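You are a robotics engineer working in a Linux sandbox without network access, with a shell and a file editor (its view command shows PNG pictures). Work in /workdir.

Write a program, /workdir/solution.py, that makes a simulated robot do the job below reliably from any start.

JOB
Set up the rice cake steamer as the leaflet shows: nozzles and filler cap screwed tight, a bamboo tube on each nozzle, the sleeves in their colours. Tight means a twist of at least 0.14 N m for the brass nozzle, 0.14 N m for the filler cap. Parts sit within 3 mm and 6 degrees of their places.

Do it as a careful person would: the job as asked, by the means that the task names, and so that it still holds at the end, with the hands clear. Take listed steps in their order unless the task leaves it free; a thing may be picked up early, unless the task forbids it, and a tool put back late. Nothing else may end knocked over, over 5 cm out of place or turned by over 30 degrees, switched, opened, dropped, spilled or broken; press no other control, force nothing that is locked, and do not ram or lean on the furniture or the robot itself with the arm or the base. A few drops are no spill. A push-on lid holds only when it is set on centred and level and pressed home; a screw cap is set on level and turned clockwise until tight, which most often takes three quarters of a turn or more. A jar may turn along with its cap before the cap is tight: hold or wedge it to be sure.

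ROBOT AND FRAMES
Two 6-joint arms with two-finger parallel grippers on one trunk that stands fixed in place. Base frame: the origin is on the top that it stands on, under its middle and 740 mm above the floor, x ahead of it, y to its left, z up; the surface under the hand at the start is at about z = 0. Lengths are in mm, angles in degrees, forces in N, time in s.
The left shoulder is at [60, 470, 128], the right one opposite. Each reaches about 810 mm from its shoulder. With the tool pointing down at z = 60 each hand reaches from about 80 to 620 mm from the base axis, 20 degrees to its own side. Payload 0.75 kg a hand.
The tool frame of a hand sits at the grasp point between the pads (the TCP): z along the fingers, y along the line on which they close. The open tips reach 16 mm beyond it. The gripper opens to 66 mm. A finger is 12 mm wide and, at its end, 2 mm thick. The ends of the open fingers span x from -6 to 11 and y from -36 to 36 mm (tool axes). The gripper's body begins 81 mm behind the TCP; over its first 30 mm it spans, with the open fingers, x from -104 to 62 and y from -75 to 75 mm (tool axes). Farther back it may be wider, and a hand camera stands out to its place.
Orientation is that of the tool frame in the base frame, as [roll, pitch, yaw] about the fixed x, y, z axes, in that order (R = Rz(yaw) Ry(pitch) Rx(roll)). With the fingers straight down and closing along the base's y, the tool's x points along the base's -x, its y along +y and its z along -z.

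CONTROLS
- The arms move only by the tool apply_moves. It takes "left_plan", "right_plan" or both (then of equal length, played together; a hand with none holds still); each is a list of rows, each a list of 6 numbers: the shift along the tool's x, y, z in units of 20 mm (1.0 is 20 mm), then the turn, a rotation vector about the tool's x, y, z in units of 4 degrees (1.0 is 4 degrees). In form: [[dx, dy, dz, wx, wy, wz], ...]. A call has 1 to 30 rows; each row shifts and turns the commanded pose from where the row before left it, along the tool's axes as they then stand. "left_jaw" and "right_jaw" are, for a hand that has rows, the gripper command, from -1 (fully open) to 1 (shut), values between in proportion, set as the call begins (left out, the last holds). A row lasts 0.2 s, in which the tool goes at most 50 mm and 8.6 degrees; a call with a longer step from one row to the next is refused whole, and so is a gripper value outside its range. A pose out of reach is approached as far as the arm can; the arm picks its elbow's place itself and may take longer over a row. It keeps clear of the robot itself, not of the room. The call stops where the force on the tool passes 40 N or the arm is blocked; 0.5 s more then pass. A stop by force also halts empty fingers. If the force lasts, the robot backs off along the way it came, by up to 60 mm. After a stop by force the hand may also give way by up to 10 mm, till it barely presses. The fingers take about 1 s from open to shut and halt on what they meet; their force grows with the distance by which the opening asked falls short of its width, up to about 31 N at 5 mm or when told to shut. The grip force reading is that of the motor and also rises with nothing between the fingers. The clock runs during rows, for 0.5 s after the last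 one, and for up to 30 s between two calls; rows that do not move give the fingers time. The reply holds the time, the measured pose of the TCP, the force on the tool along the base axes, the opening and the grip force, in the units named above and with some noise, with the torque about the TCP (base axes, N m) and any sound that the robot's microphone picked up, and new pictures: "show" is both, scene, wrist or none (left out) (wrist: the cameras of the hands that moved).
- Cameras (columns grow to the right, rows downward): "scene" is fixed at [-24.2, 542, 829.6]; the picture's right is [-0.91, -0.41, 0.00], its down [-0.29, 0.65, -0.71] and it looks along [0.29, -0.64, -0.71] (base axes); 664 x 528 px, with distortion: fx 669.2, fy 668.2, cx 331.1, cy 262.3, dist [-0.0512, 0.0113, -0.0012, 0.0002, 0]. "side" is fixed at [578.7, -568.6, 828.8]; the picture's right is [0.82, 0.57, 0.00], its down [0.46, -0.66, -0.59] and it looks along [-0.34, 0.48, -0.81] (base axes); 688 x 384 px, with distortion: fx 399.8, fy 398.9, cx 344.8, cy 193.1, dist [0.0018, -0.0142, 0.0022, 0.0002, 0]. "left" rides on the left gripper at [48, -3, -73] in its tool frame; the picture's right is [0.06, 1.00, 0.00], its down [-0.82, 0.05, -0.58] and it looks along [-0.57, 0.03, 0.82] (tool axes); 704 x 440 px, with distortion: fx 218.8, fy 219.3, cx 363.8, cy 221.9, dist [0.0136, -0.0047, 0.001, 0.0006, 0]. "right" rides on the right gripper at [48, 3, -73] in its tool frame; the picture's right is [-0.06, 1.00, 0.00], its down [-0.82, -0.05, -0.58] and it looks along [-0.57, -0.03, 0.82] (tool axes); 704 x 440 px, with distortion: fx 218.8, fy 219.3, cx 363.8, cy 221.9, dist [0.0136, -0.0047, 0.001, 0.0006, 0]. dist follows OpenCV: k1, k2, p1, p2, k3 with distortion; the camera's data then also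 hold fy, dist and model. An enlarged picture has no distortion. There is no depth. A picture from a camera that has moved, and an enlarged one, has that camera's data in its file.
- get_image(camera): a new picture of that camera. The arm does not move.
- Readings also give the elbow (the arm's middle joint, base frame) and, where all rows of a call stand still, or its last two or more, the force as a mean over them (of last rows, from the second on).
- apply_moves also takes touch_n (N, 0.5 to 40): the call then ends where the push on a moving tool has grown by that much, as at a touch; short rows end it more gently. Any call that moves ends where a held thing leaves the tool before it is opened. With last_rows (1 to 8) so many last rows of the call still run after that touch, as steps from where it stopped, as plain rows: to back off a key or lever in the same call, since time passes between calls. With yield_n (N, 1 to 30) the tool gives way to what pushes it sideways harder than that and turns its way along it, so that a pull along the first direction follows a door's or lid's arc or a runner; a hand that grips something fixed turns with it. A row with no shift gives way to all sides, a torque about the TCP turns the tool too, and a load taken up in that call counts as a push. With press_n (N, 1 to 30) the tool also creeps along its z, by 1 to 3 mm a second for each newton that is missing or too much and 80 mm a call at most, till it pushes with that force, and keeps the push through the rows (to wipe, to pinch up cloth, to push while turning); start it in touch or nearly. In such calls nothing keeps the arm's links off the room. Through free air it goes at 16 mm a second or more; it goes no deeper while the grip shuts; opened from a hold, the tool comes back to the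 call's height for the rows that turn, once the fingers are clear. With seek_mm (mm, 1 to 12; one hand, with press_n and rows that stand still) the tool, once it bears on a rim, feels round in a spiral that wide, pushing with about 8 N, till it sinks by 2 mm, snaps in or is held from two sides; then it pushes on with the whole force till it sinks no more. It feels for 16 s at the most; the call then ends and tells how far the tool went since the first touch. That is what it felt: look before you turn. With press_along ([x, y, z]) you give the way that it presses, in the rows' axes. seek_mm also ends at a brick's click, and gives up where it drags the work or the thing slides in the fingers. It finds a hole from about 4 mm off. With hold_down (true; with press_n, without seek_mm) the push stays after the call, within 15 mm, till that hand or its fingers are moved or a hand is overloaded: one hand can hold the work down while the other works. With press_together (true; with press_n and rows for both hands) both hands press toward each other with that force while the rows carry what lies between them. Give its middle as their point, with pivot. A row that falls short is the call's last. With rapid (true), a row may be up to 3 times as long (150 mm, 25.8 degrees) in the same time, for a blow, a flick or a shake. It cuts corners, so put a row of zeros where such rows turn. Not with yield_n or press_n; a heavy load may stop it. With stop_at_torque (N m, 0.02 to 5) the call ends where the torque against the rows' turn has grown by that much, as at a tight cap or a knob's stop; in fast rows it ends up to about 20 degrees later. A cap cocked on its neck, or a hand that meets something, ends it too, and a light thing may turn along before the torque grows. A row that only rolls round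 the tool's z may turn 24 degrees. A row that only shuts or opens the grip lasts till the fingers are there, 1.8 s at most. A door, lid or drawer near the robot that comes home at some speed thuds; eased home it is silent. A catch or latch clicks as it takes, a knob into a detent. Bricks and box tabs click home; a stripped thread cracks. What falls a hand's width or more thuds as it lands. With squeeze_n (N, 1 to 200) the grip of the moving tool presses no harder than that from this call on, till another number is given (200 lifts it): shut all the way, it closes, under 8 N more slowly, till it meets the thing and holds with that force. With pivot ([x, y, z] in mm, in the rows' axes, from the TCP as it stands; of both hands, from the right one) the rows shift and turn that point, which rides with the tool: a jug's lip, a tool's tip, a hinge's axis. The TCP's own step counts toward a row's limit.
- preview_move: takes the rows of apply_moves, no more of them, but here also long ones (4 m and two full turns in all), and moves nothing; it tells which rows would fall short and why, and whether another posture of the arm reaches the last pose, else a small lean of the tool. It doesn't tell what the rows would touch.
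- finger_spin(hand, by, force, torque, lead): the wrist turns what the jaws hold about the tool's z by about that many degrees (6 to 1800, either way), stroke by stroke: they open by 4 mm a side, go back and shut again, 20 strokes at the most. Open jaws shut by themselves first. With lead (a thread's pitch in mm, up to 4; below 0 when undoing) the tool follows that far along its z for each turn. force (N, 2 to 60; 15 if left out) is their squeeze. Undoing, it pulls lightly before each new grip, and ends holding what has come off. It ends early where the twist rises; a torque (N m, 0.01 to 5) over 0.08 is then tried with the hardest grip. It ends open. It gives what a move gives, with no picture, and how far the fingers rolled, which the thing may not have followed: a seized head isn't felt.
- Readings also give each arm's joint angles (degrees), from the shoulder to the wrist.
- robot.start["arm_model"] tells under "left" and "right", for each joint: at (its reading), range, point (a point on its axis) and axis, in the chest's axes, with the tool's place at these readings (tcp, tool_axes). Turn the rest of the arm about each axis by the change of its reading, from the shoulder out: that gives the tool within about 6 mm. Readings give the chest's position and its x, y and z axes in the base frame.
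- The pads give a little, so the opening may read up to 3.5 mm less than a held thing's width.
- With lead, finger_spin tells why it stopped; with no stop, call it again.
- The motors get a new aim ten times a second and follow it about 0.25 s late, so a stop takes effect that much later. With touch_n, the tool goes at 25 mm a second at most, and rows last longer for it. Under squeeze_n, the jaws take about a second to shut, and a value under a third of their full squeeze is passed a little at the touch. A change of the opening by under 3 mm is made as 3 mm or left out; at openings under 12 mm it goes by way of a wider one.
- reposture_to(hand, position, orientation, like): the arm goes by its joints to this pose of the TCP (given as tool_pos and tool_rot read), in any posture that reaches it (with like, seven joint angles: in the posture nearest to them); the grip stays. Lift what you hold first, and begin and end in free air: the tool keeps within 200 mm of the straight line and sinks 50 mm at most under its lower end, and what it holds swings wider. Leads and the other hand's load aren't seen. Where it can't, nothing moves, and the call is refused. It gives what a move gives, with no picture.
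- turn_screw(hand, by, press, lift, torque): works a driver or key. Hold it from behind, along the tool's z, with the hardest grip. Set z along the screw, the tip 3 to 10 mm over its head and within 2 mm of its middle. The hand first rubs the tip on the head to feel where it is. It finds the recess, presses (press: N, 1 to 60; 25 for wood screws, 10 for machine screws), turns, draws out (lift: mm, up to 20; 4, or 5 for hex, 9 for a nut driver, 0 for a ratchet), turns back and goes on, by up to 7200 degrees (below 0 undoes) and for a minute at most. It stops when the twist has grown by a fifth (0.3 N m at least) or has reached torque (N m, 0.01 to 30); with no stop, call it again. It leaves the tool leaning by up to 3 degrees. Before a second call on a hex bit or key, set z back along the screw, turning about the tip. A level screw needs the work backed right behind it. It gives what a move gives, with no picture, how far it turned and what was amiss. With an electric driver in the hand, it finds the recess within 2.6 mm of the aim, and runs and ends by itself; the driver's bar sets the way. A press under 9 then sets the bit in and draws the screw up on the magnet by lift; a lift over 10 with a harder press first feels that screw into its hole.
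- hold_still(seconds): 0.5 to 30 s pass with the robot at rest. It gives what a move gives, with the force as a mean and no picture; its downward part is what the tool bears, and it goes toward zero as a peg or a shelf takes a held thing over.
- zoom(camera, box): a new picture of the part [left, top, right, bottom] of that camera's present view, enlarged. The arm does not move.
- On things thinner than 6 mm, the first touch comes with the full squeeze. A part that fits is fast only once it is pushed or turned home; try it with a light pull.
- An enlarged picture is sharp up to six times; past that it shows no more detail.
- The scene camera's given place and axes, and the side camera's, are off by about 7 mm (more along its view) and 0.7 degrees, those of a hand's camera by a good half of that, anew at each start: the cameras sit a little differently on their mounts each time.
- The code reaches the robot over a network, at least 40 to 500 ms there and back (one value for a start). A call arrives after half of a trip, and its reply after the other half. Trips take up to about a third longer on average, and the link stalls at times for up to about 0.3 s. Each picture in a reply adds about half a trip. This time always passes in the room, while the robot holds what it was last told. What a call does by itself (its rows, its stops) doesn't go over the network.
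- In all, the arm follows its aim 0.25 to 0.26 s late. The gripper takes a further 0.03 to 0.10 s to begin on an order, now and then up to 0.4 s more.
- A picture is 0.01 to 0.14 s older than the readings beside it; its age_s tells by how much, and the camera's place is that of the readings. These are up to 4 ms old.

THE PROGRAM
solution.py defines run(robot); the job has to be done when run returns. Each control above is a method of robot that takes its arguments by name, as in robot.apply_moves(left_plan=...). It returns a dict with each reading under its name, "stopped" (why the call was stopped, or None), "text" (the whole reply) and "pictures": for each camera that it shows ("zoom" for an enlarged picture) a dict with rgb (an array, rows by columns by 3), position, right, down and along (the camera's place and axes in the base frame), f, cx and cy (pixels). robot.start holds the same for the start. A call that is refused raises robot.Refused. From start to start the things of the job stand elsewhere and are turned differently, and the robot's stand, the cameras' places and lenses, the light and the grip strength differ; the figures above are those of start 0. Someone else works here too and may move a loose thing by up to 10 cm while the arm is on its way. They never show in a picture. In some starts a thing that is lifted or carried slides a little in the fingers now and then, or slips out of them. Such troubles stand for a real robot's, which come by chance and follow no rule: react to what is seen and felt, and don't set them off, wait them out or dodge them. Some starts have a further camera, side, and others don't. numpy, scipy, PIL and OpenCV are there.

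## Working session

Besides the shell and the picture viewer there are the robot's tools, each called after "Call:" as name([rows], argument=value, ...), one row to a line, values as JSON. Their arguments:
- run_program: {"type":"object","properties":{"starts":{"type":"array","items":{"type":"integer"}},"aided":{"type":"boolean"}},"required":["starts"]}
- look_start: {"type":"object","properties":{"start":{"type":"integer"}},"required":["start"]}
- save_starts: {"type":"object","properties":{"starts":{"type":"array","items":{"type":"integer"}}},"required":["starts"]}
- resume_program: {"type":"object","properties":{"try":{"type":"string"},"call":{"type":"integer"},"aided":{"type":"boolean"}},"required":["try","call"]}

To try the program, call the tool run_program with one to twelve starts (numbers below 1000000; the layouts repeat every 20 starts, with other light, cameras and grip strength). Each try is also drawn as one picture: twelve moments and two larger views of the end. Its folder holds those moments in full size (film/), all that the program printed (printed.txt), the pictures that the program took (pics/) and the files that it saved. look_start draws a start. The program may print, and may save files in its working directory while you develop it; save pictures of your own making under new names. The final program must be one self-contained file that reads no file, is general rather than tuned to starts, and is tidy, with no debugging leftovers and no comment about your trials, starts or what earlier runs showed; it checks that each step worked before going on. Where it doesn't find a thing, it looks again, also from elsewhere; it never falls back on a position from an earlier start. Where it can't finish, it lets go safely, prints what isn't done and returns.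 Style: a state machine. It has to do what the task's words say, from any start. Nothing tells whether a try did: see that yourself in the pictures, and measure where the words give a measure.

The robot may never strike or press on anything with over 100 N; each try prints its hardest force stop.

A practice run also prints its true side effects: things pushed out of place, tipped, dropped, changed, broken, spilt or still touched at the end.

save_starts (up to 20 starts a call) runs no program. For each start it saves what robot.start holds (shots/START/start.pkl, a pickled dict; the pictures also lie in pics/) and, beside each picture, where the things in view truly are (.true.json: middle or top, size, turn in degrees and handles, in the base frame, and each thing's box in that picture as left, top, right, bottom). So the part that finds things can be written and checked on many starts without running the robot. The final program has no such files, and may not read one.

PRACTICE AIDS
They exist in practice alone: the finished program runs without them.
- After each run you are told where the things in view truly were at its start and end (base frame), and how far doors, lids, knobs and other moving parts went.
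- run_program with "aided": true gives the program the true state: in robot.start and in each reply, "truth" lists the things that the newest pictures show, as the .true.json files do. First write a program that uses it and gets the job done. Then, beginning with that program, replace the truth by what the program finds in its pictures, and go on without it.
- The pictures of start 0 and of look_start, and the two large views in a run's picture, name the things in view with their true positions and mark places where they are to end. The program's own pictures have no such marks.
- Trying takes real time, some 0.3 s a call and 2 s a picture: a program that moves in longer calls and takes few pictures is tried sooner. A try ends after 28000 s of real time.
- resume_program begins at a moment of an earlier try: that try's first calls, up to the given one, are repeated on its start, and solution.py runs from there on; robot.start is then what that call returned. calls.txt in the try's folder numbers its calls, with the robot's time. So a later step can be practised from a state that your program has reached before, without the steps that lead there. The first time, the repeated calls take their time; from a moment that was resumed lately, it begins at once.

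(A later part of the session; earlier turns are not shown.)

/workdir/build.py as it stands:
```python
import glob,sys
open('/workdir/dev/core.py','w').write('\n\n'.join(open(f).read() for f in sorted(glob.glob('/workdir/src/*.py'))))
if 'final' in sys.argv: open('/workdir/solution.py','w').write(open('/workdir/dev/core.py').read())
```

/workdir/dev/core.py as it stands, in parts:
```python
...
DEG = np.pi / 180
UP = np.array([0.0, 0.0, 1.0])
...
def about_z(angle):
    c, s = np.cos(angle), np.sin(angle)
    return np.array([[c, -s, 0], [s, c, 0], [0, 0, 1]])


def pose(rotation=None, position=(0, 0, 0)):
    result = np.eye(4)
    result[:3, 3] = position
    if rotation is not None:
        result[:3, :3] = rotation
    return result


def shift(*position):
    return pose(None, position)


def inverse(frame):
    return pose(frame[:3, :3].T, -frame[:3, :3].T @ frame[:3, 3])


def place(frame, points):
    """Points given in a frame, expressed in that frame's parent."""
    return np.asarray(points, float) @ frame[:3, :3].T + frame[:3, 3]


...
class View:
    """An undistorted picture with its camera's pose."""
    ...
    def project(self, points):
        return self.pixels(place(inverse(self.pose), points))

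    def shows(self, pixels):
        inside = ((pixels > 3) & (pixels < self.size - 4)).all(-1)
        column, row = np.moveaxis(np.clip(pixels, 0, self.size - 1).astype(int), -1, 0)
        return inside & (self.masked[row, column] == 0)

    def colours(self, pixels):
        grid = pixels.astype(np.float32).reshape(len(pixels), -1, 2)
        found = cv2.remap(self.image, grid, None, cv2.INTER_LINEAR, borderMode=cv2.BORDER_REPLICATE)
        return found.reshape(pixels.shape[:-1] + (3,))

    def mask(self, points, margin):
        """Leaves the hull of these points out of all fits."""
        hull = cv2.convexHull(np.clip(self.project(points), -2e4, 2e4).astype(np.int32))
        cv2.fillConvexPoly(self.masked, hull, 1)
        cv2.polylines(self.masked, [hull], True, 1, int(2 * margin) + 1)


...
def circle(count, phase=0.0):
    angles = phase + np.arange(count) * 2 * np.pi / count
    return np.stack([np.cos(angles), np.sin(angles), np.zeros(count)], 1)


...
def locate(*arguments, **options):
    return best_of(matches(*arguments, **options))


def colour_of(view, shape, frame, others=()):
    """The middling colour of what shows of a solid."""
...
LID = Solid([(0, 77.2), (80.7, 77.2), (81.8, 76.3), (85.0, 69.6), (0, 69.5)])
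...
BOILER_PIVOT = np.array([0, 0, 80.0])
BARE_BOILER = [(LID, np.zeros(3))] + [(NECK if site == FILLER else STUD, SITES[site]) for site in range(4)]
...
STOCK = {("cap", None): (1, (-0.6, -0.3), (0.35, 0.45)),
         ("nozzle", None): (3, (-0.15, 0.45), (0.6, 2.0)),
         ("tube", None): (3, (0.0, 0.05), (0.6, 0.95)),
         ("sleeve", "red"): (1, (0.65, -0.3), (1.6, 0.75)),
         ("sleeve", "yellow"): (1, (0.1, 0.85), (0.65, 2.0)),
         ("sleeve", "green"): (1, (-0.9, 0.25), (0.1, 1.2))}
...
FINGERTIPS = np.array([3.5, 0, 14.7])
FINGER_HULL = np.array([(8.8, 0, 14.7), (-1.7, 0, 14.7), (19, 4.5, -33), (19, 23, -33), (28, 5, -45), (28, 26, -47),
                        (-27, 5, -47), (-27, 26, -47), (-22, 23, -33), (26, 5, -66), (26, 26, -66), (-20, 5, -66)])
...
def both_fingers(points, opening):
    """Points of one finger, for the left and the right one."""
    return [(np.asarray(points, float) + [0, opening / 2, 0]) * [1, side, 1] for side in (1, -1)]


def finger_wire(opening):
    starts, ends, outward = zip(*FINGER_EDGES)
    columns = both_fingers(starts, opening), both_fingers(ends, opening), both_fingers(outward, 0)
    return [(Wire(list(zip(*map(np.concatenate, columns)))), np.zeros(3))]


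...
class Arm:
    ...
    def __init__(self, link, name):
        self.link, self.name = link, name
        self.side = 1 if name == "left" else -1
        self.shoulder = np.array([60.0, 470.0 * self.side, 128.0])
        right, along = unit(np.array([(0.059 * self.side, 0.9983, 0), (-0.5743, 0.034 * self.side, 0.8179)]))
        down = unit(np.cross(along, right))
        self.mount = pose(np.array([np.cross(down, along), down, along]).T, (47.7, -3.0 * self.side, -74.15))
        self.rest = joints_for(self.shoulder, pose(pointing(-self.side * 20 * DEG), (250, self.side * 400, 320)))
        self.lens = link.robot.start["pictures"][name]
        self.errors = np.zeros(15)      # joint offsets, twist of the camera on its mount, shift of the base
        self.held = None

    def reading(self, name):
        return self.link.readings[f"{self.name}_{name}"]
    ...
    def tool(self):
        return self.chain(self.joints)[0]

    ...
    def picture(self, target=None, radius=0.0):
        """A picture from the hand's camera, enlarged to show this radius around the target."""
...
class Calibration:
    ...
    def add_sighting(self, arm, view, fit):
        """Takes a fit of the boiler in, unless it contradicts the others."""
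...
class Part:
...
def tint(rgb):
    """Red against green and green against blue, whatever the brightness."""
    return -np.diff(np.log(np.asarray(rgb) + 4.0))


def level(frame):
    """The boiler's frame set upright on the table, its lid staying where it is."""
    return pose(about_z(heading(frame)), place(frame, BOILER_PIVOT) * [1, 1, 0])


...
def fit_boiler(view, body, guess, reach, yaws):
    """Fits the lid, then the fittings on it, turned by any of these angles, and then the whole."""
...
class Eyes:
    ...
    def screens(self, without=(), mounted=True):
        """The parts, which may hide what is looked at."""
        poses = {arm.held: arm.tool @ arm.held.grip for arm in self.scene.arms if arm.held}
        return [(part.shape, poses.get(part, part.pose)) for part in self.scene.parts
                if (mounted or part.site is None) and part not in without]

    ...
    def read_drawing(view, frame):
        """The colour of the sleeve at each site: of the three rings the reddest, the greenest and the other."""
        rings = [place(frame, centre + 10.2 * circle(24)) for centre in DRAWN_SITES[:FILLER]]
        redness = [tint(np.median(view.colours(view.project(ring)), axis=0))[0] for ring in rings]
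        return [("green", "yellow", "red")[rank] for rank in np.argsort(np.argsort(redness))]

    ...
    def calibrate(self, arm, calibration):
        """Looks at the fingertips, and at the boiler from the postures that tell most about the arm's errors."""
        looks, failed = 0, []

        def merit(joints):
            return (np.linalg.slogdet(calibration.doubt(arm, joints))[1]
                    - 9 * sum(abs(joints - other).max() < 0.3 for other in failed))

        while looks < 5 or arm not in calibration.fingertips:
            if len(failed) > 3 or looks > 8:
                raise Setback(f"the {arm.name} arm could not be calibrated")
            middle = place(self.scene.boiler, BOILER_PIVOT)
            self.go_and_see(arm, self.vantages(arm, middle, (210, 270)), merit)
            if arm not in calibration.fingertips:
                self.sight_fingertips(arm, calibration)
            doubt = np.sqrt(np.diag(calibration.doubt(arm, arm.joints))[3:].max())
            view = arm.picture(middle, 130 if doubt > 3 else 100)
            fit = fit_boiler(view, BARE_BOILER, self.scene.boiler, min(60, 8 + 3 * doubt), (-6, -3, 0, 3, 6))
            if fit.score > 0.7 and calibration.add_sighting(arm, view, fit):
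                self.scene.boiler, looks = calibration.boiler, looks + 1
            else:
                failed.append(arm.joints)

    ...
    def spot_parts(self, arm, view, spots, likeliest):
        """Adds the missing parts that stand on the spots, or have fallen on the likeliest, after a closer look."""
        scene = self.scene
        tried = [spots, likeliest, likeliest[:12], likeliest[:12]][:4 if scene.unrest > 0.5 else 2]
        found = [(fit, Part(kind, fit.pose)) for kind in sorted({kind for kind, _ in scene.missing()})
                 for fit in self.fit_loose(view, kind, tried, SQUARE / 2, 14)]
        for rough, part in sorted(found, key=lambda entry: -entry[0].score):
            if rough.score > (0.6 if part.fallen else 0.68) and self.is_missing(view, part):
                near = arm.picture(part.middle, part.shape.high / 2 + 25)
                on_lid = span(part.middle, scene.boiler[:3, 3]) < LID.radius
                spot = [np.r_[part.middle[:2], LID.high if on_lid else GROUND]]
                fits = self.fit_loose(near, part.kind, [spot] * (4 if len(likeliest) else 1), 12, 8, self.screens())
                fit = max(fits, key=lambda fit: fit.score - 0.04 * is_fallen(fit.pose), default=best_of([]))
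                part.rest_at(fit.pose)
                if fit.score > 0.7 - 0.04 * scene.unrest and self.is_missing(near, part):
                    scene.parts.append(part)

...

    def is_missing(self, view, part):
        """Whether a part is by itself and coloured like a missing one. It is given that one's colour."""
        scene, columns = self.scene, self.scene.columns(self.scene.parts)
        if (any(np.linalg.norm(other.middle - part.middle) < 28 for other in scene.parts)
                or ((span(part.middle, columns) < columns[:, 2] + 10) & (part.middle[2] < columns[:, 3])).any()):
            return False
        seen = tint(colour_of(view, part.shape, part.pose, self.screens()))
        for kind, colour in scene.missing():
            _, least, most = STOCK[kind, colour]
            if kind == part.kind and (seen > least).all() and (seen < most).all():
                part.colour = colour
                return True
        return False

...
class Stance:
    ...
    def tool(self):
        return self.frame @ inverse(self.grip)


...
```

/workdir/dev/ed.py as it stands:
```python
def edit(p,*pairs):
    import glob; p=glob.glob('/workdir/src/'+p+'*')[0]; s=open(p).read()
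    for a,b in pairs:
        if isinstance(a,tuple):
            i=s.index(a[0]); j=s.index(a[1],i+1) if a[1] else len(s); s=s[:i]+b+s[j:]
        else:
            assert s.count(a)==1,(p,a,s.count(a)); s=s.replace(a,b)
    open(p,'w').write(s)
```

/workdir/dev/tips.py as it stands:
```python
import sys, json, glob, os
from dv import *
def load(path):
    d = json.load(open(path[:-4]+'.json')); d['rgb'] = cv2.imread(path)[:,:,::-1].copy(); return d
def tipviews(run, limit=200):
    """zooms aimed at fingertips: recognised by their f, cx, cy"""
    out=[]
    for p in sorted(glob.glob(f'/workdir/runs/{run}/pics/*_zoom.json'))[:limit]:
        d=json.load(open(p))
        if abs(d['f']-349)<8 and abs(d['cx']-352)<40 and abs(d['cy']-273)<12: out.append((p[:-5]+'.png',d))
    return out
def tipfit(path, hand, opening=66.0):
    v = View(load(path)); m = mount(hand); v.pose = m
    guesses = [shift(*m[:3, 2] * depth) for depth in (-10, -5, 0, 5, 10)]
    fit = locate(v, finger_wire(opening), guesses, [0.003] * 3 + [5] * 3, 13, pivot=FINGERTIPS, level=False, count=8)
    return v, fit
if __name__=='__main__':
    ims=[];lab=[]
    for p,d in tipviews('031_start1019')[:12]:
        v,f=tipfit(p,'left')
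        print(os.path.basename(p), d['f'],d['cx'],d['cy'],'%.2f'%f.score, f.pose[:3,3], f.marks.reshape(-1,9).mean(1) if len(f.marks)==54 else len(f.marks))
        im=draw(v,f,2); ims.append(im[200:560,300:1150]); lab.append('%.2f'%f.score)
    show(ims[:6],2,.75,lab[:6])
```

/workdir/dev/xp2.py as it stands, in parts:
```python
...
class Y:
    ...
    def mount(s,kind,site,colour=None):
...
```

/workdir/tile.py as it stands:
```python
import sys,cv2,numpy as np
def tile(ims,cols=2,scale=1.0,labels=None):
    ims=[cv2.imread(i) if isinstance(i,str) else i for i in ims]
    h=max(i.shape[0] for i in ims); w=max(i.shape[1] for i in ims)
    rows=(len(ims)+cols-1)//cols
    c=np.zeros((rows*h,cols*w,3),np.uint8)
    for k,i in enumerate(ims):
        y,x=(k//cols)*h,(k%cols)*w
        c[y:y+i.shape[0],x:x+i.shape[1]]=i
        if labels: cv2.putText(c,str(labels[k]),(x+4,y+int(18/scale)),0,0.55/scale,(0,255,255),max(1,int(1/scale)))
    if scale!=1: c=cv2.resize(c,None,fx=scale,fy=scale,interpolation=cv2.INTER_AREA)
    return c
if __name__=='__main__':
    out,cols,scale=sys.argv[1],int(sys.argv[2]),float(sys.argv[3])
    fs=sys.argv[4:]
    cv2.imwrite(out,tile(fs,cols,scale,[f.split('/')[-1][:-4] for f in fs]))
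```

View /workdir/v/a.png

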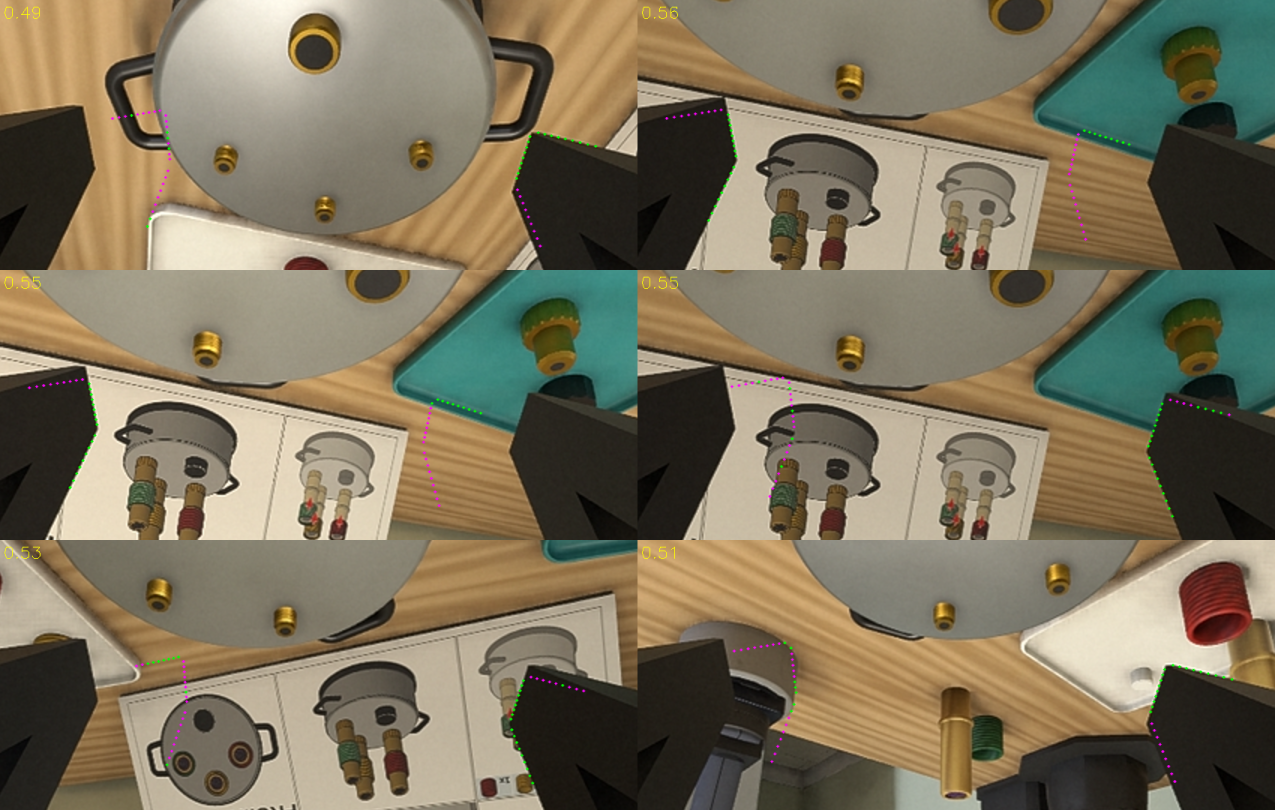

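```bash
cd /workdir/dev; cat > tips2.py <<'EOF'
from tips import *
def wide(path, hand, depths=range(-24,25,4), reach=16):
    v = View(load(path)); m = mount(hand); v.pose = m
    guesses = [shift(*m[:3, 2] * depth) for depth in depths]
    fit = locate(v, finger_wire(66.0), guesses, [0.003] * 3 + [5] * 3, reach, pivot=FINGERTIPS, level=False, count=8)
    return v, fit, m
if __name__=='__main__':
  for p,d in tipviews('031_start1019')[:12]:
    t=time.time(); v,f,m=wide(p,'left')
    print(os.path.basename(p),'%.2f'%f.score, 'tool',f.pose[:3,3], 'cam', m[:3,:3].T@f.pose[:3,3], '%.2fs'%(time.time()-t))
  # distribution over all starts: the start pictures
  rows=[]
  for p in sorted(glob.glob('/workdir/runs/*/pics/000_left.png')+glob.glob('/workdir/runs/*/pics/000_right.png')+glob.glob('/workdir/shots/*/pics/*_left.png')+glob.glob('/workdir/shots/*/pics/*_right.png')):
    hand='left' if 'left' in p else 'right'
    key=(p.split('/')[3].split('start')[-1],hand)
    if key in [r[0] for r in rows]: continue
    v,f,m=wide(p,hand); rows.append((key,f.score,m[:3,:3].T@f.pose[:3,3]))
  good=np.array([r[2] for r in rows if r[1]>.75]); print(len(rows),len(good),'mean',good.mean(0),'sd',good.std(0),'min',good.min(0),'max',good.max(0))
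  print([ (r[0],round(r[1],2),r[2]) for r in rows if r[1]<=.75 or abs(r[2]).max()>9])
  pickle.dump(rows,open('/workdir/dev/tiprows.pkl','wb'))
EOF
python3 tips2.py
```

```text
013_zoom.png 0.98 tool [ 12.09  -0.33 -14.47] cam [  0.38  -1.56 -18.79] 0.35s
017_zoom.png 0.86 tool [ 12.25  -0.3  -14.47] cam [  0.42  -1.7  -18.88] 0.37s
062_zoom.png 0.88 tool [ 12.22  -0.3  -14.48] cam [  0.42  -1.66 -18.87] 0.35s
186_zoom.png 0.86 tool [ 12.22  -0.3  -14.47] cam [  0.42  -1.67 -18.86] 0.33s
225_zoom.png 0.95 tool [ 12.08  -0.33 -14.48] cam [  0.38  -1.55 -18.79] 0.31s
262_zoom.png 0.90 tool [ 12.09  -0.33 -14.49] cam [  0.39  -1.55 -18.8 ] 0.29s
300_zoom.png 0.97 tool [ 12.1   -0.34 -14.48] cam [  0.38  -1.56 -18.8 ] 0.28s
338_zoom.png 0.91 tool [ 12.21  -0.3  -14.49] cam [  0.42  -1.65 -18.87] 0.34s
375_zoom.png 0.89 tool [ 12.23  -0.3  -14.47] cam [  0.42  -1.67 -18.87] 0.31s
224 224 mean [-0.2  -0.51  0.07] sd [2.54 2.48 4.99] min [ -6.59  -5.78 -18.94] max [ 6.37  5.56 10.01]
[(('0', 'right'), np.float64(1.0), array([ -3.06,   0.53, -10.54])), (('9', 'left'), np.float64(0.99), array([  1.72,  -0.88, -11.22])), (('301', 'left'), np.float64(0.98), array([  0.72,   1.88, -12.37])), (('303', 'right'), np.float64(0.88), array([-0.3 , -4.45, -9.68])), (('409', 'right'), np.float64(0.96), array([-0.32, -0.98, 10.  ])), (('413', 'left'), np.float64(1.0), array([ 2.  , -1.83, -9.35])), (('415', 'right'), np.float64(1.0), array([ 0.22, -2.57,  9.38])), (('512', 'right'), np.float64(1.0), array([-2.53, -3.8 ,  9.24])), (('608', 'left'), np.float64(0.99), array([ 0.92, -1.45,  9.95])), (('700', 'right'), np.float64(0.99), array([ 3.21, -2.36,  9.87])), (('703', 'left'), np.float64(1.0), array([1.24, 1.87, 9.73])), (('712', 'left'), np.float64(1.0), array([ 3.37, -2.27,  9.85])), (('714',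 'right'), np.float64(0.91), array([0.13, 0.69, 9.91])), (('737', 'right'), np.float64(0.99), array([ 0.99, -0.64, 10.01])), (('807', 'left'), np.float64(0.94), array([-2.75,  0.31,  9.24])), (('1017', 'right'), np.float64(1.0), array([ -2.98,   1.92, -10.76])), (('1019', 'left'), np.float64(0.96), array([  0.33,  -1.59, -18.94])), (('18', 'right'), np.float64(0.99), array([-2.25, -4.86, -9.48]))]
```

```bash
cd /workdir; sed -n 1,46p src/30_shapes.py; ls dev; ls shots; ls shots/0 shots/0/pics; head -c 900 shots/0/pics/*right.true.json
```

```text
# ---------------------------------------------------------------- shapes of the things

# The boiler's frame stands on the table under its middle; x points away from the filler.
SITES = np.array([(13.5, 50.4, 0), (52.15, 0, 0), (13.5, -50.4, 0), (-48.15, 0, 0)])
FILLER = 3
STUD_TOP = 89.0
LID = Solid([(0, 77.2), (80.7, 77.2), (81.8, 76.3), (85.0, 69.6), (0, 69.5)])
STUD = Solid([(0, 89), (2.74, 89, BORE), (4.7, 89), (5, 88.5), (5, 86.5), (5.7, 86), (5.7, 78.6), (0, 78.6)], BRASS)
NECK = Solid([(0, 89), (7.8, 89, BORE), (9.8, 89), (10.7, 87.4), (10.7, 77.9), (0, 77.9)], BRASS)
BOILER_PIVOT = np.array([0, 0, 80.0])
BARE_BOILER = [(LID, np.zeros(3))] + [(NECK if site == FILLER else STUD, SITES[site]) for site in range(4)]

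# The leaflet's drawing of the boiler from above, in the boiler's axes; how it leans and how high its middle is.
DRAWN_SITES = 0.595 * SITES
DRAWING = [(Solid([(0, 0.1), (radius, 0.1), (radius, 0), (0, 0)], kind), centre) for radius, kind, centre
           in zip((51, 11.1, 11.1, 11.1, 11.1), (DARK, ANY, ANY, ANY, DARK), [np.zeros(3), *DRAWN_SITES])]
DRAWING_POSE = pose(about_y(-60 * DEG), (0, 0, 66))

# A part's frame lies in the middle of its foot.
SHAPES = {
    "cap": Solid([(0, 19.5), (17.8, 19.5, ANY), (18.6, 17.5), (18.6, 2), (18, 0), (12.4, 0, ANY), (0, 0)]),
    "nozzle": Solid([(0, 36.5), (4, 36.5, BORE), (8.8, 36.5, ANY), (10.6, 33.1), (10.6, 15.4), (14.9, 15.4, ANY),
                     (15.2, 14.4), (15.2, 0), (0, 0)]),
    "tube": Solid([(0, 110), (10.8, 110, RICE), (14.2, 110, ANY), (15.3, 107.8), (15.3, 37.6), (17.6, 37.5),
                   (17.6, 35.7), (15.3, 34.7), (15.3, 1), (14.3, 0), (0, 0)]),
    "sleeve": Solid([(17.5, 0), (16, 1.5), (16, 38.5), (17.5, 40), (18.9, 40), (20.4, 38.5), (20.4, 1.5), (18.9, 0),
                     (17.5, 0)], hollow=16),
    "stud": STUD,
    "neck": NECK,
}
# What there is of each kind and colour: how many, and the least and the most of their tint.
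STOCK = {("cap", None): (1, (-0.6, -0.3), (0.35, 0.45)),
         ("nozzle", None): (3, (-0.15, 0.45), (0.6, 2.0)),
         ("tube", None): (3, (0.0, 0.05), (0.6, 0.95)),
         ("sleeve", "red"): (1, (0.65, -0.3), (1.6, 0.75)),
         ("sleeve", "yellow"): (1, (0.1, 0.85), (0.65, 2.0)),
         ("sleeve", "green"): (1, (-0.9, 0.25), (0.1, 1.2))}
# The tilts, in degrees, at which a part comes to rest: standing, lying, and propped up or upside down.
SLOPES = {"cap": (0, 90, 20, 180), "nozzle": (0, 107, 25, 70), "tube": (0, 92, 80, 104), "sleeve": (0, 90, 25, 55)}
# How high a mounted part's foot stands, and how high it is when it meets what it goes on.
SEATS = {"cap": 77.7, "nozzle": 77.8, "tube": 93.4, "sleeve": 130.6}
RIMS = {"cap": STUD_TOP, "nozzle": STUD_TOP, "tube": 114.5, "sleeve": 203.4}
THREAD_PITCH = 2.0

# The hand, in the tool frame, with y counted outward from a pad.
PINCH = np.array([1.0, 0, 11.0])
__pycache__
armdata.pkl
base.py
bfits.pkl
check030.py
core.py
dbg.py
dims.py
driver.py
dv.py
e1.py
e2.py
e27.py
e28.py
e3.py
e4.py
e5.py
ed.py
fingers.pkl
fit.py
fita.py
fitb.py
fr.py
fr2.py
kin.py
lag.py
lag2.py
lag3.py
layouts.py
leaf0.py
leaf1.py
ms.py
plot.py
rows.pkl
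shapes.py
show.sh
sl.py
src023
src024
summ.py
sv.py
t1.py
t10.py
t11.py
t12.py
t13.py
t2.py
t3.py
t4.py
t5.py
t6.py
t7.py
t8.py
t9.py
tiprows.pkl
tips.py
tips2.py
tune.py
vis.py
xp.py
xp2.py
xp_drop.py
xp_glide.py
0
1
10
11
12
13
14
15
16
17
18
19
2
3
4
5
6
7
8
9
shots/0:
pics
start.pkl

shots/0/pics:
000_left.json
000_left.png
000_left.true.json
000_right.json
000_right.png
000_right.true.json
000_scene.json
000_scene.png
000_scene.true.json
000_side.json
000_side.png
000_side.true.json
{"time_s": 0.0, "things": [{"name": "steamer boiler", "centre": [351.0, -104.0, 45.0], "size": [232.0, 176.0, 89.0], "yaw": -89.0, "tilt": 0, "foot_top_z": [0.0, 89.0], "box": [353, 97, 505, 219]}, {"name": "bamboo tube", "centre": [61.0, -337.0, 55.0], "size": [36.0, 36.0, 110.0], "yaw": -66.0, "tilt": 0, "foot_top_z": [0.0, 110.0]}, {"name": "red rattan sleeve", "centre": [360.0, -304.0, 24.0], "size": [41.0, 41.0, 40.0], "yaw": -95.0, "tilt": 0, "foot_top_z": [4.0, 44.0], "box": [286, 158, 316, 189]}, {"name": "bamboo tube", "centre": [353.0, -384.0, 59.0], "size": [36.0, 36.0, 110.0], "yaw": -95.0, "tilt": 0, "foot_top_z": [4.0, 114.0], "box": [214, 160, 267, 195]}, {"name": "yellow rattan sleeve", "centre": [450.0, -312.0, 24.0], "size": [41.0, 41.0, 40.0], "yaw": -95.0, "tilt": 0, "foot_top_z": [4.0, 44.0], "box": [294, 206, 320, 234]}, {"name": "bamboo tube", "centre": [443.0, -39
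```

Call:
save_starts(starts=[20000,20001,20002,20003,20004,20005,20006,20007,20008,20009,20010,20011,20012,20013,20014,20015,20016,20017,20018,20019])

```text
shots/20000: start.pkl, pics/000_scene.true.json, pics/000_right.true.json, pics/000_left.true.json, pics/000_side.true.json
shots/20001: start.pkl, pics/000_scene.true.json, pics/000_right.true.json, pics/000_left.true.json, pics/000_side.true.json
shots/20002: start.pkl, pics/000_scene.true.json, pics/000_right.true.json, pics/000_left.true.json, pics/000_side.true.json
shots/20003: start.pkl, pics/000_scene.true.json, pics/000_right.true.json, pics/000_left.true.json, pics/000_side.true.json
shots/20004: start.pkl, pics/000_scene.true.json, pics/000_right.true.json, pics/000_left.true.json, pics/000_side.true.json
shots/20005: start.pkl, pics/000_scene.true.json, pics/000_right.true.json, pics/000_left.true.json, pics/000_side.true.json
shots/20006: start.pkl, pics/000_scene.true.json, pics/000_right.true.json, pics/000_left.true.json, pics/000_side.true.json
shots/20007: start.pkl, pics/000_scene.true.json, pics/000_right.true.json, pics/000_left.true.json, pics/000_side.true.json
shots/20008: start.pkl, pics/000_scene.true.json, pics/000_right.true.json, pics/000_left.true.json, pics/000_side.true.json
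shots/20009: start.pkl, pics/000_scene.true.json, pics/000_right.true.json, pics/000_left.true.json, pics/000_side.true.json
shots/20010: start.pkl, pics/000_scene.true.json, pics/000_right.true.json, pics/000_left.true.json, pics/000_side.true.json
shots/20011: start.pkl, pics/000_scene.true.json, pics/000_right.true.json, pics/000_left.true.json, pics/000_side.true.json
shots/20012: start.pkl, pics/000_scene.true.json, pics/000_right.true.json, pics/000_left.true.json, pics/000_side.true.json
shots/20013: start.pkl, pics/000_scene.true.json, pics/000_right.true.json, pics/000_left.true.json, pics/000_side.true.json
shots/20014: start.pkl, pics/000_scene.true.json, pics/000_right.true.json, pics/000_left.true.json, pics/000_side.true.json
shots/20015: start.pkl, pics/000_scene.true.json, pics/000_right.true.json, pics/000_left.true.json, pics/000_side.true.json
shots/20016: start.pkl, pics/000_scene.true.json, pics/000_right.true.json, pics/000_left.true.json, pics/000_side.true.json
shots/20017: start.pkl, pics/000_scene.true.json, pics/000_right.true.json, pics/000_left.true.json, pics/000_side.true.json
shots/20018: start.pkl, pics/000_scene.true.json, pics/000_right.true.json, pics/000_left.true.json, pics/000_side.true.json
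shots/20019: start.pkl, pics/000_scene.true.json, pics/000_right.true.json, pics/000_left.true.json, pics/000_side.true.json
```

```bash
cd /workdir/dev; cat > tints.py <<'EOF'
from tips2 import *
import re
NAMES={'bamboo tube':('tube',None),'brass nozzle':('nozzle',None),'filler cap':('cap',None),'red rattan sleeve':('sleeve','red'),'yellow rattan sleeve':('sleeve','yellow'),'green rattan sleeve':('sleeve','green')}
def truth(start):
    seen={}
    for p in glob.glob(f'/workdir/shots/{start%20}/pics/*.true.json'):
        for t in json.load(open(p))['things']:
            seen[(t['name'],tuple(t['centre']))]=t
    return list(seen.values())
cache='/workdir/dev/tints.pkl'
rows=pickle.load(open(cache,'rb')) if os.path.exists(cache) else {}
for p in sorted(glob.glob('/workdir/shots/*/pics/000_[lr]*t.png')+glob.glob('/workdir/runs/*/pics/000_[lr]*t.png')):
    hand='left' if 'left' in p else 'right'
    start=int(p.split('/')[3].split('start')[-1]) if re.fullmatch(r'(\d+_start)?\d+',p.split('/')[3]) else None
    if start is None or (start,hand) in rows: continue
    vv,f,m=wide(p,hand); off=m[:3,:3].T@f.pose[:3,3]
    v=View(load(p)); tool=v.pose@inverse(m)
    for finger in both_fingers(FINGER_HULL,66.0): v.mask(place(tool@f.pose,finger),4)
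    out=[]
    for t in truth(start):
        if t['name'] not in NAMES: continue
        kind,col=NAMES[t['name']]; part=Part(kind,shift(*t['centre'][:2],t['foot_top_z'][0]))
        px=v.project(part.middle)
        if not v.shows(px) or np.linalg.norm(part.middle-v.pose[:3,3])>520: continue
        fit=locate(v,part.body,[part.pose],[.05,.05,.001,20,20,20],38,pivot=part.centre,level=False)
        if fit.score>.78:
            rgb=colour_of(v,part.shape,fit.pose); out.append(((kind,col),tint(rgb),rgb,fit.score))
    rows[start,hand]=dict(off=off,score=f.score,parts=out,mean=v.image.mean((0,1)),sat=(v.image.max(2)>250).mean())
pickle.dump(rows,open(cache,'wb'))
print(len(rows),'cameras; tip score min %.2f'%min(r['score'] for r in rows.values()),'offset max',np.max([abs(r['off']) for r in rows.values()],0))
for sort,(n,lo,hi) in STOCK.items():
    T=np.array([t for r in rows.values() for s,t,_,_ in r['parts'] if s==sort]); K=[k for k,r in rows.items() for s,t,_,_ in r['parts'] if s==sort]
    med=np.median(T,0); sd=1.48*np.median(abs(T-med),0)
    bad=[(k,t) for k,t in zip(K,T) if not((t>lo).all() and (t<hi).all())]
    print(sort,len(T),'med',med,'sd',sd,'p1',np.percentile(T,1,0),'p99',np.percentile(T,99,0),'lim',lo,hi,'margin/sd',(med-lo)/sd,(hi-med)/sd,'out',len(bad),bad[:6])
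B=np.array([r['mean'].mean() for r in rows.values()]); print('brightness',np.percentile(B,[0,1,10,50,90,99,100]))
EOF
time python3 tints.py
```

```text
264 cameras; tip score min 0.78 offset max [ 6.59  5.78 18.94]
('cap', None) 84 med [0.05 0.16] sd [0.06 0.04] p1 [-0.36  0.09] p99 [0.15 0.25] lim (-0.6, -0.3) (0.35, 0.45) margin/sd [10.33 12.68] [4.77 7.99] out 0 []
('nozzle', None) 431 med [0.29 1.08] sd [0.06 0.12] p1 [0.09 0.74] p99 [0.39 1.39] lim (-0.15, 0.45) (0.6, 2.0) margin/sd [7.8  5.28] [5.63 7.72] out 0 []
('tube', None) 205 med [0.27 0.56] sd [0.04 0.05] p1 [0.19 0.32] p99 [0.35 0.65] lim (0.0, 0.05) (0.6, 0.95) margin/sd [7.37 9.47] [9.14 7.15] out 0 []
('sleeve', 'red') 207 med [1.03 0.23] sd [0.1  0.05] p1 [0.82 0.1 ] p99 [1.21 0.37] lim (0.65, -0.3) (1.6, 0.75) margin/sd [ 3.74 10.49] [ 5.71 10.28] out 0 []
('sleeve', 'yellow') 171 med [0.35 1.19] sd [0.03 0.12] p1 [0.29 0.82] p99 [0.43 1.41] lim (0.1, 0.85) (0.65, 2.0) margin/sd [8.34 2.87] [9.78 6.79] out 3 [((306, 'right'), array([0.34, 0.82], dtype=float32)), ((400, 'right'), array([0.29, 0.82], dtype=float32)), ((1015, 'right'), array([0.34, 0.83], dtype=float32))]
('sleeve', 'green') 55 med [-0.38  0.5 ] sd [0.06 0.05] p1 [-0.49  0.32] p99 [-0.21  0.61] lim (-0.9, 0.25) (0.1, 1.2) margin/sd [9.16 5.17] [ 8.37 14.38] out 1 [((1015, 'right'), array([-0.39,  0.23], dtype=float32))]
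brightness [ 61.86  67.67  76.22  88.79 105.46 117.48 132.2 ]
real	3m41.811s
user	3m33.260s
sys	0m9.451s
```

```bash
cd /workdir/dev; cat > tints2.py <<'EOF'
from tips2 import *
NAMES={'red rattan sleeve':('sleeve','red'),'yellow rattan sleeve':('sleeve','yellow'),'green rattan sleeve':('sleeve','green')}
def truth(start):
    seen={}
    for p in glob.glob(f'/workdir/shots/{start%20}/pics/*.true.json'):
        for t in json.load(open(p))['things']: seen[(t['name'],tuple(t['centre']))]=t
    return list(seen.values())
res={}
for run in sorted(glob.glob('/workdir/runs/03[01]_*')+glob.glob('/workdir/runs/028_*')):
    start=int(run.split('start')[-1]); line=[]
    for p in sorted(glob.glob(run+'/pics/*_zoom.png'))[18:48]:
        d=json.load(open(p[:-4]+'.json'))
        if d['f']<900: continue
        v=View(load(p))
        for t in truth(start):
            if t['name'] not in NAMES: continue
            kind,col=NAMES[t['name']]; part=Part(kind,shift(*t['centre'][:2],t['foot_top_z'][0]))
            loc=place(inverse(v.pose),part.middle); mid=np.r_[(v.size/2-v.middle)/v.f,1]*loc[2]
            if loc[2]<100 or np.linalg.norm(loc-mid)>55: continue
            part.pose=shift(*(v.pose[:3,:3]@(mid-loc)))@part.pose
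            fit=locate(v,part.body,[part.pose],[.08,.08,.001,20,20,20],15,pivot=part.centre,level=False)
            if fit.score>.75:
                c=tint(colour_of(v,part.shape,fit.pose)); res.setdefault(col,[]).append((start,*c))
for col,r in res.items():
    r=np.array(r); print(col,len(r),'med',np.median(r[:,1:],0),'sd',r[:,1:].std(0),'min',r[:,1:].min(0),'max',r[:,1:].max(0),'1015:',r[r[:,0]==1015,1:].ravel())
EOF
time python3 tints2.py
```

```text
green 22 med [-0.34  0.54] sd [0.11 0.12] min [-0.51  0.19] max [-0.1   0.77] 1015: [-0.33  0.19]
yellow 18 med [0.35 1.13] sd [0.03 0.09] min [0.31 0.91] max [0.43 1.31] 1015: [0.34 0.91]
red 9 med [0.88 0.24] sd [0.07 0.04] min [0.8  0.16] max [1.02 0.3 ] 1015: []
real	0m22.750s
user	0m20.771s
sys	0m1.537s
```

```bash
cd /workdir; python3 - <<'EOF'
import glob,json,subprocess
fs=[p for p in sorted(glob.glob('runs/031_start1015/pics/*_zoom.png'))[18:52]]
fs=[p for p in fs if json.load(open(p[:-4]+'.json'))['f']>900][:12]
subprocess.run(['python3','tile.py','v/g.png','4','0.42',*fs])
EOF
```

```text
(no output)
```

View /workdir/v/g.png

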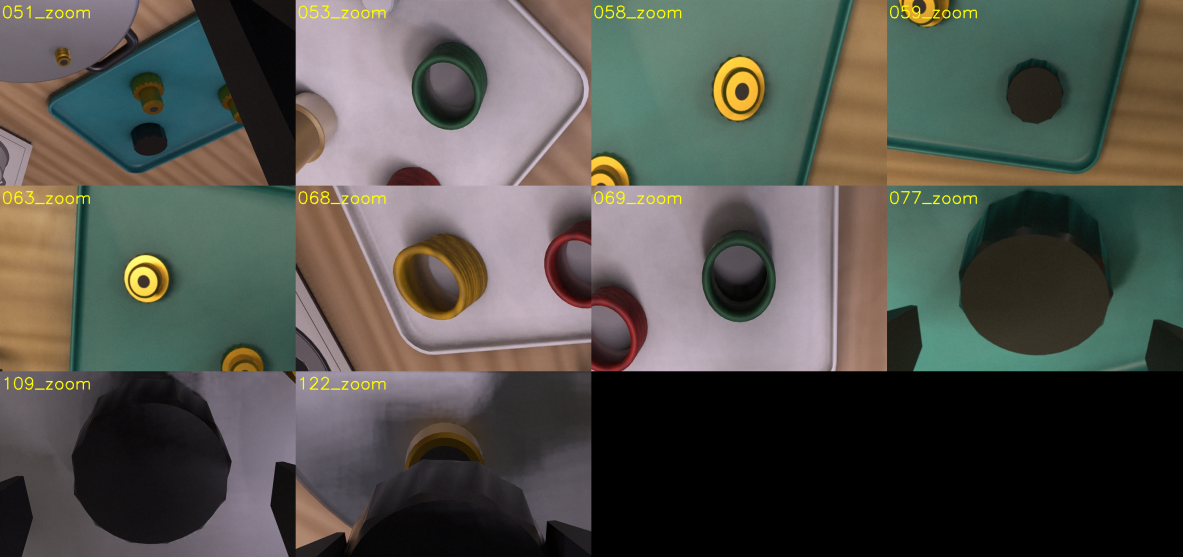

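```bash
cd /workdir/dev; cat > tints3.py <<'EOF'
from tips2 import *
rows=pickle.load(open('tints.pkl','rb'))
def truth(start):
    for p in glob.glob(f'/workdir/shots/{start%20}/pics/*.true.json'):
        for t in json.load(open(p))['things']:
            if t['name']=='steamer boiler': return t
casts={}
for run in sorted(glob.glob('/workdir/runs/03[01]_*')+glob.glob('/workdir/runs/02[4-9]_*')):
    start=int(run.split('start')[-1])
    if (start,'left') in casts or start==1019: continue
    t=truth(start); B=pose(about_z((t['yaw']+90)*DEG),(*t['centre'][:2],0)); mid=place(B,BOILER_PIVOT)
    got=[]
    for p in sorted(glob.glob(run+'/pics/*_zoom.png'))[2:16]:
        v=View(load(p)); loc=place(inverse(v.pose),mid); c=np.r_[(v.size/2-v.middle)/v.f,1]*loc[2]
        if not(150<np.linalg.norm(loc)<330) or np.linalg.norm(loc-c)>50 or v.f<360: continue
        fit=locate(v,BARE_BOILER[:1],[shift(*(v.pose[:3,:3]@(c-loc)))@B],[.1,.1,.001,20,20,20],25,pivot=BOILER_PIVOT,level=False)
        if fit.score<.6: continue
        pts=place(fit.pose,np.concatenate([circle(24)*r+UP*LID.high for r in (15,30,70)]))
        got.append(tint(np.median(v.colours(v.project(pts)),0)))
    if len(got)>=9:
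        got=np.array(got); casts[start,'left']=got[:4]; casts[start,'right']=got[-4:] if len(got)==10 else got[5:9]
pickle.dump(casts,open('casts.pkl','wb'))
C={k:np.median(g,0) for k,g in casts.items()}
A=np.array(list(C.values())); print(len(A),'lid tint mean',A.mean(0),'sd',A.std(0),'min',A.min(0),'max',A.max(0),'within sd',np.mean([g.std(0) for g in casts.values()],0),'1015',C.get((1015,'left')),C.get((1015,'right')))
for sort in STOCK:
    P=np.array([np.r_[t,C[k]] for k,r in rows.items() if k in C for s,t,_,_ in r['parts'] if s==sort])
    D=P[:,:2]-P[:,2:]
    print(sort,len(P),'raw sd',P[:,:2].std(0),'balanced sd',D.std(0),'slope',np.array([np.polyfit(P[:,2+i],P[:,i],1)[0] for i in (0,1)]),'bal med',np.median(D,0),'min',D.min(0),'max',D.max(0))
EOF
time python3 tints3.py
```

```text
52 lid tint mean [0.09 0.13] sd [0.03 0.03] min [0.01 0.05] max [0.16 0.22] within sd [0.01 0.03] 1015 None None
('cap', None) 11 raw sd [0.06 0.04] balanced sd [0.05 0.03] slope [0.71 0.79] bal med [-0.04  0.03] min [-0.18 -0.01] max [0.02 0.08]
('nozzle', None) 91 raw sd [0.07 0.13] balanced sd [0.07 0.12] slope [0.9  0.87] bal med [0.2  0.96] min [-0.01  0.61] max [0.32 1.26]
('tube', None) 45 raw sd [0.04 0.06] balanced sd [0.02 0.05] slope [1.09 0.96] bal med [0.17 0.43] min [0.13 0.31] max [0.23 0.5 ]
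('sleeve', 'red') 43 raw sd [0.1  0.05] balanced sd [0.09 0.04] slope [1.16 1.06] bal med [0.95 0.12] min [0.72 0.03] max [1.07 0.21]
('sleeve', 'yellow') 31 raw sd [0.04 0.12] balanced sd [0.02 0.12] slope [0.94 1.11] bal med [0.27 1.04] min [0.22 0.71] max [0.3  1.24]
('sleeve', 'green') 11 raw sd [0.07 0.05] balanced sd [0.06 0.03] slope [0.93 1.24] bal med [-0.46  0.38] min [-0.55  0.33] max [-0.37  0.44]
real	2m59.911s
user	2m42.688s
sys	0m15.639s
```

```bash
cd /workdir/dev; python3 - <<'EOF'
from ed import edit
edit('30',
 ('''# What there is of each kind and colour: how many, and the least and the most of their tint.
STOCK = {("cap", None): (1, (-0.6, -0.3), (0.35, 0.45)),
         ("nozzle", None): (3, (-0.15, 0.45), (0.6, 2.0)),
         ("tube", None): (3, (0.0, 0.05), (0.6, 0.95)),
         ("sleeve", "red"): (1, (0.65, -0.3), (1.6, 0.75)),
         ("sleeve", "yellow"): (1, (0.1, 0.85), (0.65, 2.0)),
         ("sleeve", "green"): (1, (-0.9, 0.25), (0.1, 1.2))}''',
  '''# What there is of each kind and colour: how many, and the least and the most of their tint against the steel lid's.
STOCK = {("cap", None): (1, (-0.7, -0.4), (0.25, 0.3)),
         ("nozzle", None): (3, (-0.25, 0.3), (0.5, 1.9)),
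         ("tube", None): (3, (-0.1, -0.1), (0.5, 0.8)),
         ("sleeve", "red"): (1, (0.5, -0.4), (1.5, 0.6)),
         ("sleeve", "yellow"): (1, (0.05, 0.65), (0.55, 1.9)),
         ("sleeve", "green"): (1, (-1.0, 0.12), (0.0, 1.1))}'''))
edit('40',
 ('''        self.held = None

''','''        self.greys = []                 # the tints in which its camera showed the steel lid
        self.held = None

'''))
edit('60',
 ('''def level(frame):''','''def tint_at(view, points):
    return tint(np.median(view.colours(view.project(points)), axis=0))


def level(frame):'''),
 ('''        redness = [tint(np.median(view.colours(view.project(ring)), axis=0))[0] for ring in rings]
''','''        redness = [tint_at(view, ring)[0] for ring in rings]
'''),
 ('''            view = arm.picture(middle, 130 if doubt > 3 else 100)
            fit = fit_boiler(view, BARE_BOILER, self.scene.boiler, min(60, 8 + 3 * doubt), (-6, -3, 0, 3, 6))
            if fit.score > 0.7 and calibration.add_sighting(arm, view, fit):
''','''            view = arm.picture(middle, 100 + 2.5 * doubt)
            fit = fit_boiler(view, BARE_BOILER, self.scene.boiler, 8 + 3.5 * doubt, range(-15, 16, 3))
            if fit.score > 0.7 and calibration.add_sighting(arm, view, fit):
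                arm.greys.append(tint_at(view, place(fit.pose, BARE_STEEL)))
'''),
 ('''for depth in (-10, -5, 0, 5, 10)]
        fit = locate(view, finger_wire(arm.opening), guesses, [0.003] * 3 + [5] * 3, 13,''',
  '''for depth in range(-28, 29, 4)]
        fit = locate(view, finger_wire(arm.opening), guesses, [0.003] * 3 + [5] * 3, 16,'''),
 ('''and self.is_missing(view, part):''','''and self.is_missing(arm, view, part):'''),
 ('''and self.is_missing(near, part):''','''and self.is_missing(arm, near, part):'''),
 ('''    def is_missing(self, view, part):''','''    def is_missing(self, arm, view, part):'''),
 ('''        seen = tint(colour_of(view, part.shape, part.pose, self.screens()))
''','''        seen = tint(colour_of(view, part.shape, part.pose, self.screens())) - np.median(arm.greys, axis=0)
        slack = 0.04 * scene.unrest
'''),
 ('''(seen > least).all() and (seen < most).all():''','''(seen + slack > least).all() and (seen - slack < most).all():'''))
edit('30',
 ('''BOILER_PIVOT = np.array([0, 0, 80.0])
''','''BOILER_PIVOT = np.array([0, 0, 80.0])
BARE_STEEL = np.concatenate([radius * circle(24) for radius in (15, 30, 70)]) + UP * LID.high     # points on the lid
'''))
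EOF
cd /workdir; diff -r src030 src; python3 build.py; cat dev/driver.py; grep -n "is_missing\|greys" dev/dbg.py
```

```text
diff -r src030/30_shapes.py src/30_shapes.py
10a11
> BARE_STEEL = np.concatenate([radius * circle(24) for radius in (15, 30, 70)]) + UP * LID.high     # points on the lid
31,37c32,38
< # What there is of each kind and colour: how many, and the least and the most of their tint.
< STOCK = {("cap", None): (1, (-0.6, -0.3), (0.35, 0.45)),
<          ("nozzle", None): (3, (-0.15, 0.45), (0.6, 2.0)),
<          ("tube", None): (3, (0.0, 0.05), (0.6, 0.95)),
<          ("sleeve", "red"): (1, (0.65, -0.3), (1.6, 0.75)),
<          ("sleeve", "yellow"): (1, (0.1, 0.85), (0.65, 2.0)),
<          ("sleeve", "green"): (1, (-0.9, 0.25), (0.1, 1.2))}
---
> # What there is of each kind and colour: how many, and the least and the most of their tint against the steel lid's.
> STOCK = {("cap", None): (1, (-0.7, -0.4), (0.25, 0.3)),
>          ("nozzle", None): (3, (-0.25, 0.3), (0.5, 1.9)),
>          ("tube", None): (3, (-0.1, -0.1), (0.5, 0.8)),
>          ("sleeve", "red"): (1, (0.5, -0.4), (1.5, 0.6)),
>          ("sleeve", "yellow"): (1, (0.05, 0.65), (0.55, 1.9)),
>          ("sleeve", "green"): (1, (-1.0, 0.12), (0.0, 1.1))}
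diff -r src030/40_arm.py src/40_arm.py
38a39
>         self.greys = []                 # the tints in which its camera showed the steel lid
diff -r src030/60_eyes.py src/60_eyes.py
17a18,21
> def tint_at(view, points):
>     return tint(np.median(view.colours(view.project(points)), axis=0))
> 
> 
93c97
<         redness = [tint(np.median(view.colours(view.project(ring)), axis=0))[0] for ring in rings]
---
>         redness = [tint_at(view, ring)[0] for ring in rings]
125,126c129,130
<             view = arm.picture(middle, 130 if doubt > 3 else 100)
<             fit = fit_boiler(view, BARE_BOILER, self.scene.boiler, min(60, 8 + 3 * doubt), (-6, -3, 0, 3, 6))
---
>             view = arm.picture(middle, 100 + 2.5 * doubt)
>             fit = fit_boiler(view, BARE_BOILER, self.scene.boiler, 8 + 3.5 * doubt, range(-15, 16, 3))
127a132
>                 arm.greys.append(tint_at(view, place(fit.pose, BARE_STEEL)))
136,137c141,142
<         guesses = [shift(*arm.mount[:3, 2] * depth) for depth in (-10, -5, 0, 5, 10)]
<         fit = locate(view, finger_wire(arm.opening), guesses, [0.003] * 3 + [5] * 3, 13,
---
>         guesses = [shift(*arm.mount[:3, 2] * depth) for depth in range(-28, 29, 4)]
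>         fit = locate(view, finger_wire(arm.opening), guesses, [0.003] * 3 + [5] * 3, 16,
184c189
<             if rough.score > (0.6 if part.fallen else 0.68) and self.is_missing(view, part):
---
>             if rough.score > (0.6 if part.fallen else 0.68) and self.is_missing(arm, view, part):
191c196
<                 if fit.score > 0.7 - 0.04 * scene.unrest and self.is_missing(near, part):
---
>                 if fit.score > 0.7 - 0.04 * scene.unrest and self.is_missing(arm, near, part):
202c207
<     def is_missing(self, view, part):
---
>     def is_missing(self, arm, view, part):
208c213,214
<         seen = tint(colour_of(view, part.shape, part.pose, self.screens()))
---
>         seen = tint(colour_of(view, part.shape, part.pose, self.screens())) - np.median(arm.greys, axis=0)
>         slack = 0.04 * scene.unrest
211c217
<             if kind == part.kind and (seen > least).all() and (seen < most).all():
---
>             if kind == part.kind and (seen + slack > least).all() and (seen - slack < most).all():
import sys; sys.path.insert(0,'/workdir/dev')
from dbg import *
def run(robot): drive(robot)
71:QUIET=('__init__','fit_loose','haunts','get_clear','stance','screens','vantages','missing','overviews','go_and_see','run','moves','is_missing','steps_left','release','leave','leave_home','judge','check_grip','measure')
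```

Call:
save_starts(starts=[21000,21001,21002,21003,21004,21005,21006,21007,21008,21009,21010,21011,21012,21013,21014,21015,21016,21017,21018,21019])

```text
shots/21000: start.pkl, pics/000_scene.true.json, pics/000_right.true.json, pics/000_left.true.json, pics/000_side.true.json
shots/21001: start.pkl, pics/000_scene.true.json, pics/000_right.true.json, pics/000_left.true.json, pics/000_side.true.json
shots/21002: start.pkl, pics/000_scene.true.json, pics/000_right.true.json, pics/000_left.true.json, pics/000_side.true.json
shots/21003: start.pkl, pics/000_scene.true.json, pics/000_right.true.json, pics/000_left.true.json, pics/000_side.true.json
shots/21004: start.pkl, pics/000_scene.true.json, pics/000_right.true.json, pics/000_left.true.json, pics/000_side.true.json
shots/21005: start.pkl, pics/000_scene.true.json, pics/000_right.true.json, pics/000_left.true.json, pics/000_side.true.json
shots/21006: start.pkl, pics/000_scene.true.json, pics/000_right.true.json, pics/000_left.true.json, pics/000_side.true.json
shots/21007: start.pkl, pics/000_scene.true.json, pics/000_right.true.json, pics/000_left.true.json, pics/000_side.true.json
shots/21008: start.pkl, pics/000_scene.true.json, pics/000_right.true.json, pics/000_left.true.json, pics/000_side.true.json
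shots/21009: start.pkl, pics/000_scene.true.json, pics/000_right.true.json, pics/000_left.true.json, pics/000_side.true.json
shots/21010: start.pkl, pics/000_scene.true.json, pics/000_right.true.json, pics/000_left.true.json, pics/000_side.true.json
shots/21011: start.pkl, pics/000_scene.true.json, pics/000_right.true.json, pics/000_left.true.json, pics/000_side.true.json
shots/21012: start.pkl, pics/000_scene.true.json, pics/000_right.true.json, pics/000_left.true.json, pics/000_side.true.json
shots/21013: start.pkl, pics/000_scene.true.json, pics/000_right.true.json, pics/000_left.true.json, pics/000_side.true.json
shots/21014: start.pkl, pics/000_scene.true.json, pics/000_right.true.json, pics/000_left.true.json, pics/000_side.true.json
shots/21015: start.pkl, pics/000_scene.true.json, pics/000_right.true.json, pics/000_left.true.json, pics/000_side.true.json
shots/21016: start.pkl, pics/000_scene.true.json, pics/000_right.true.json, pics/000_left.true.json, pics/000_side.true.json
shots/21017: start.pkl, pics/000_scene.true.json, pics/000_right.true.json, pics/000_left.true.json, pics/000_side.true.json
shots/21018: start.pkl, pics/000_scene.true.json, pics/000_right.true.json, pics/000_left.true.json, pics/000_side.true.json
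shots/21019: start.pkl, pics/000_scene.true.json, pics/000_right.true.json, pics/000_left.true.json, pics/000_side.true.json
```

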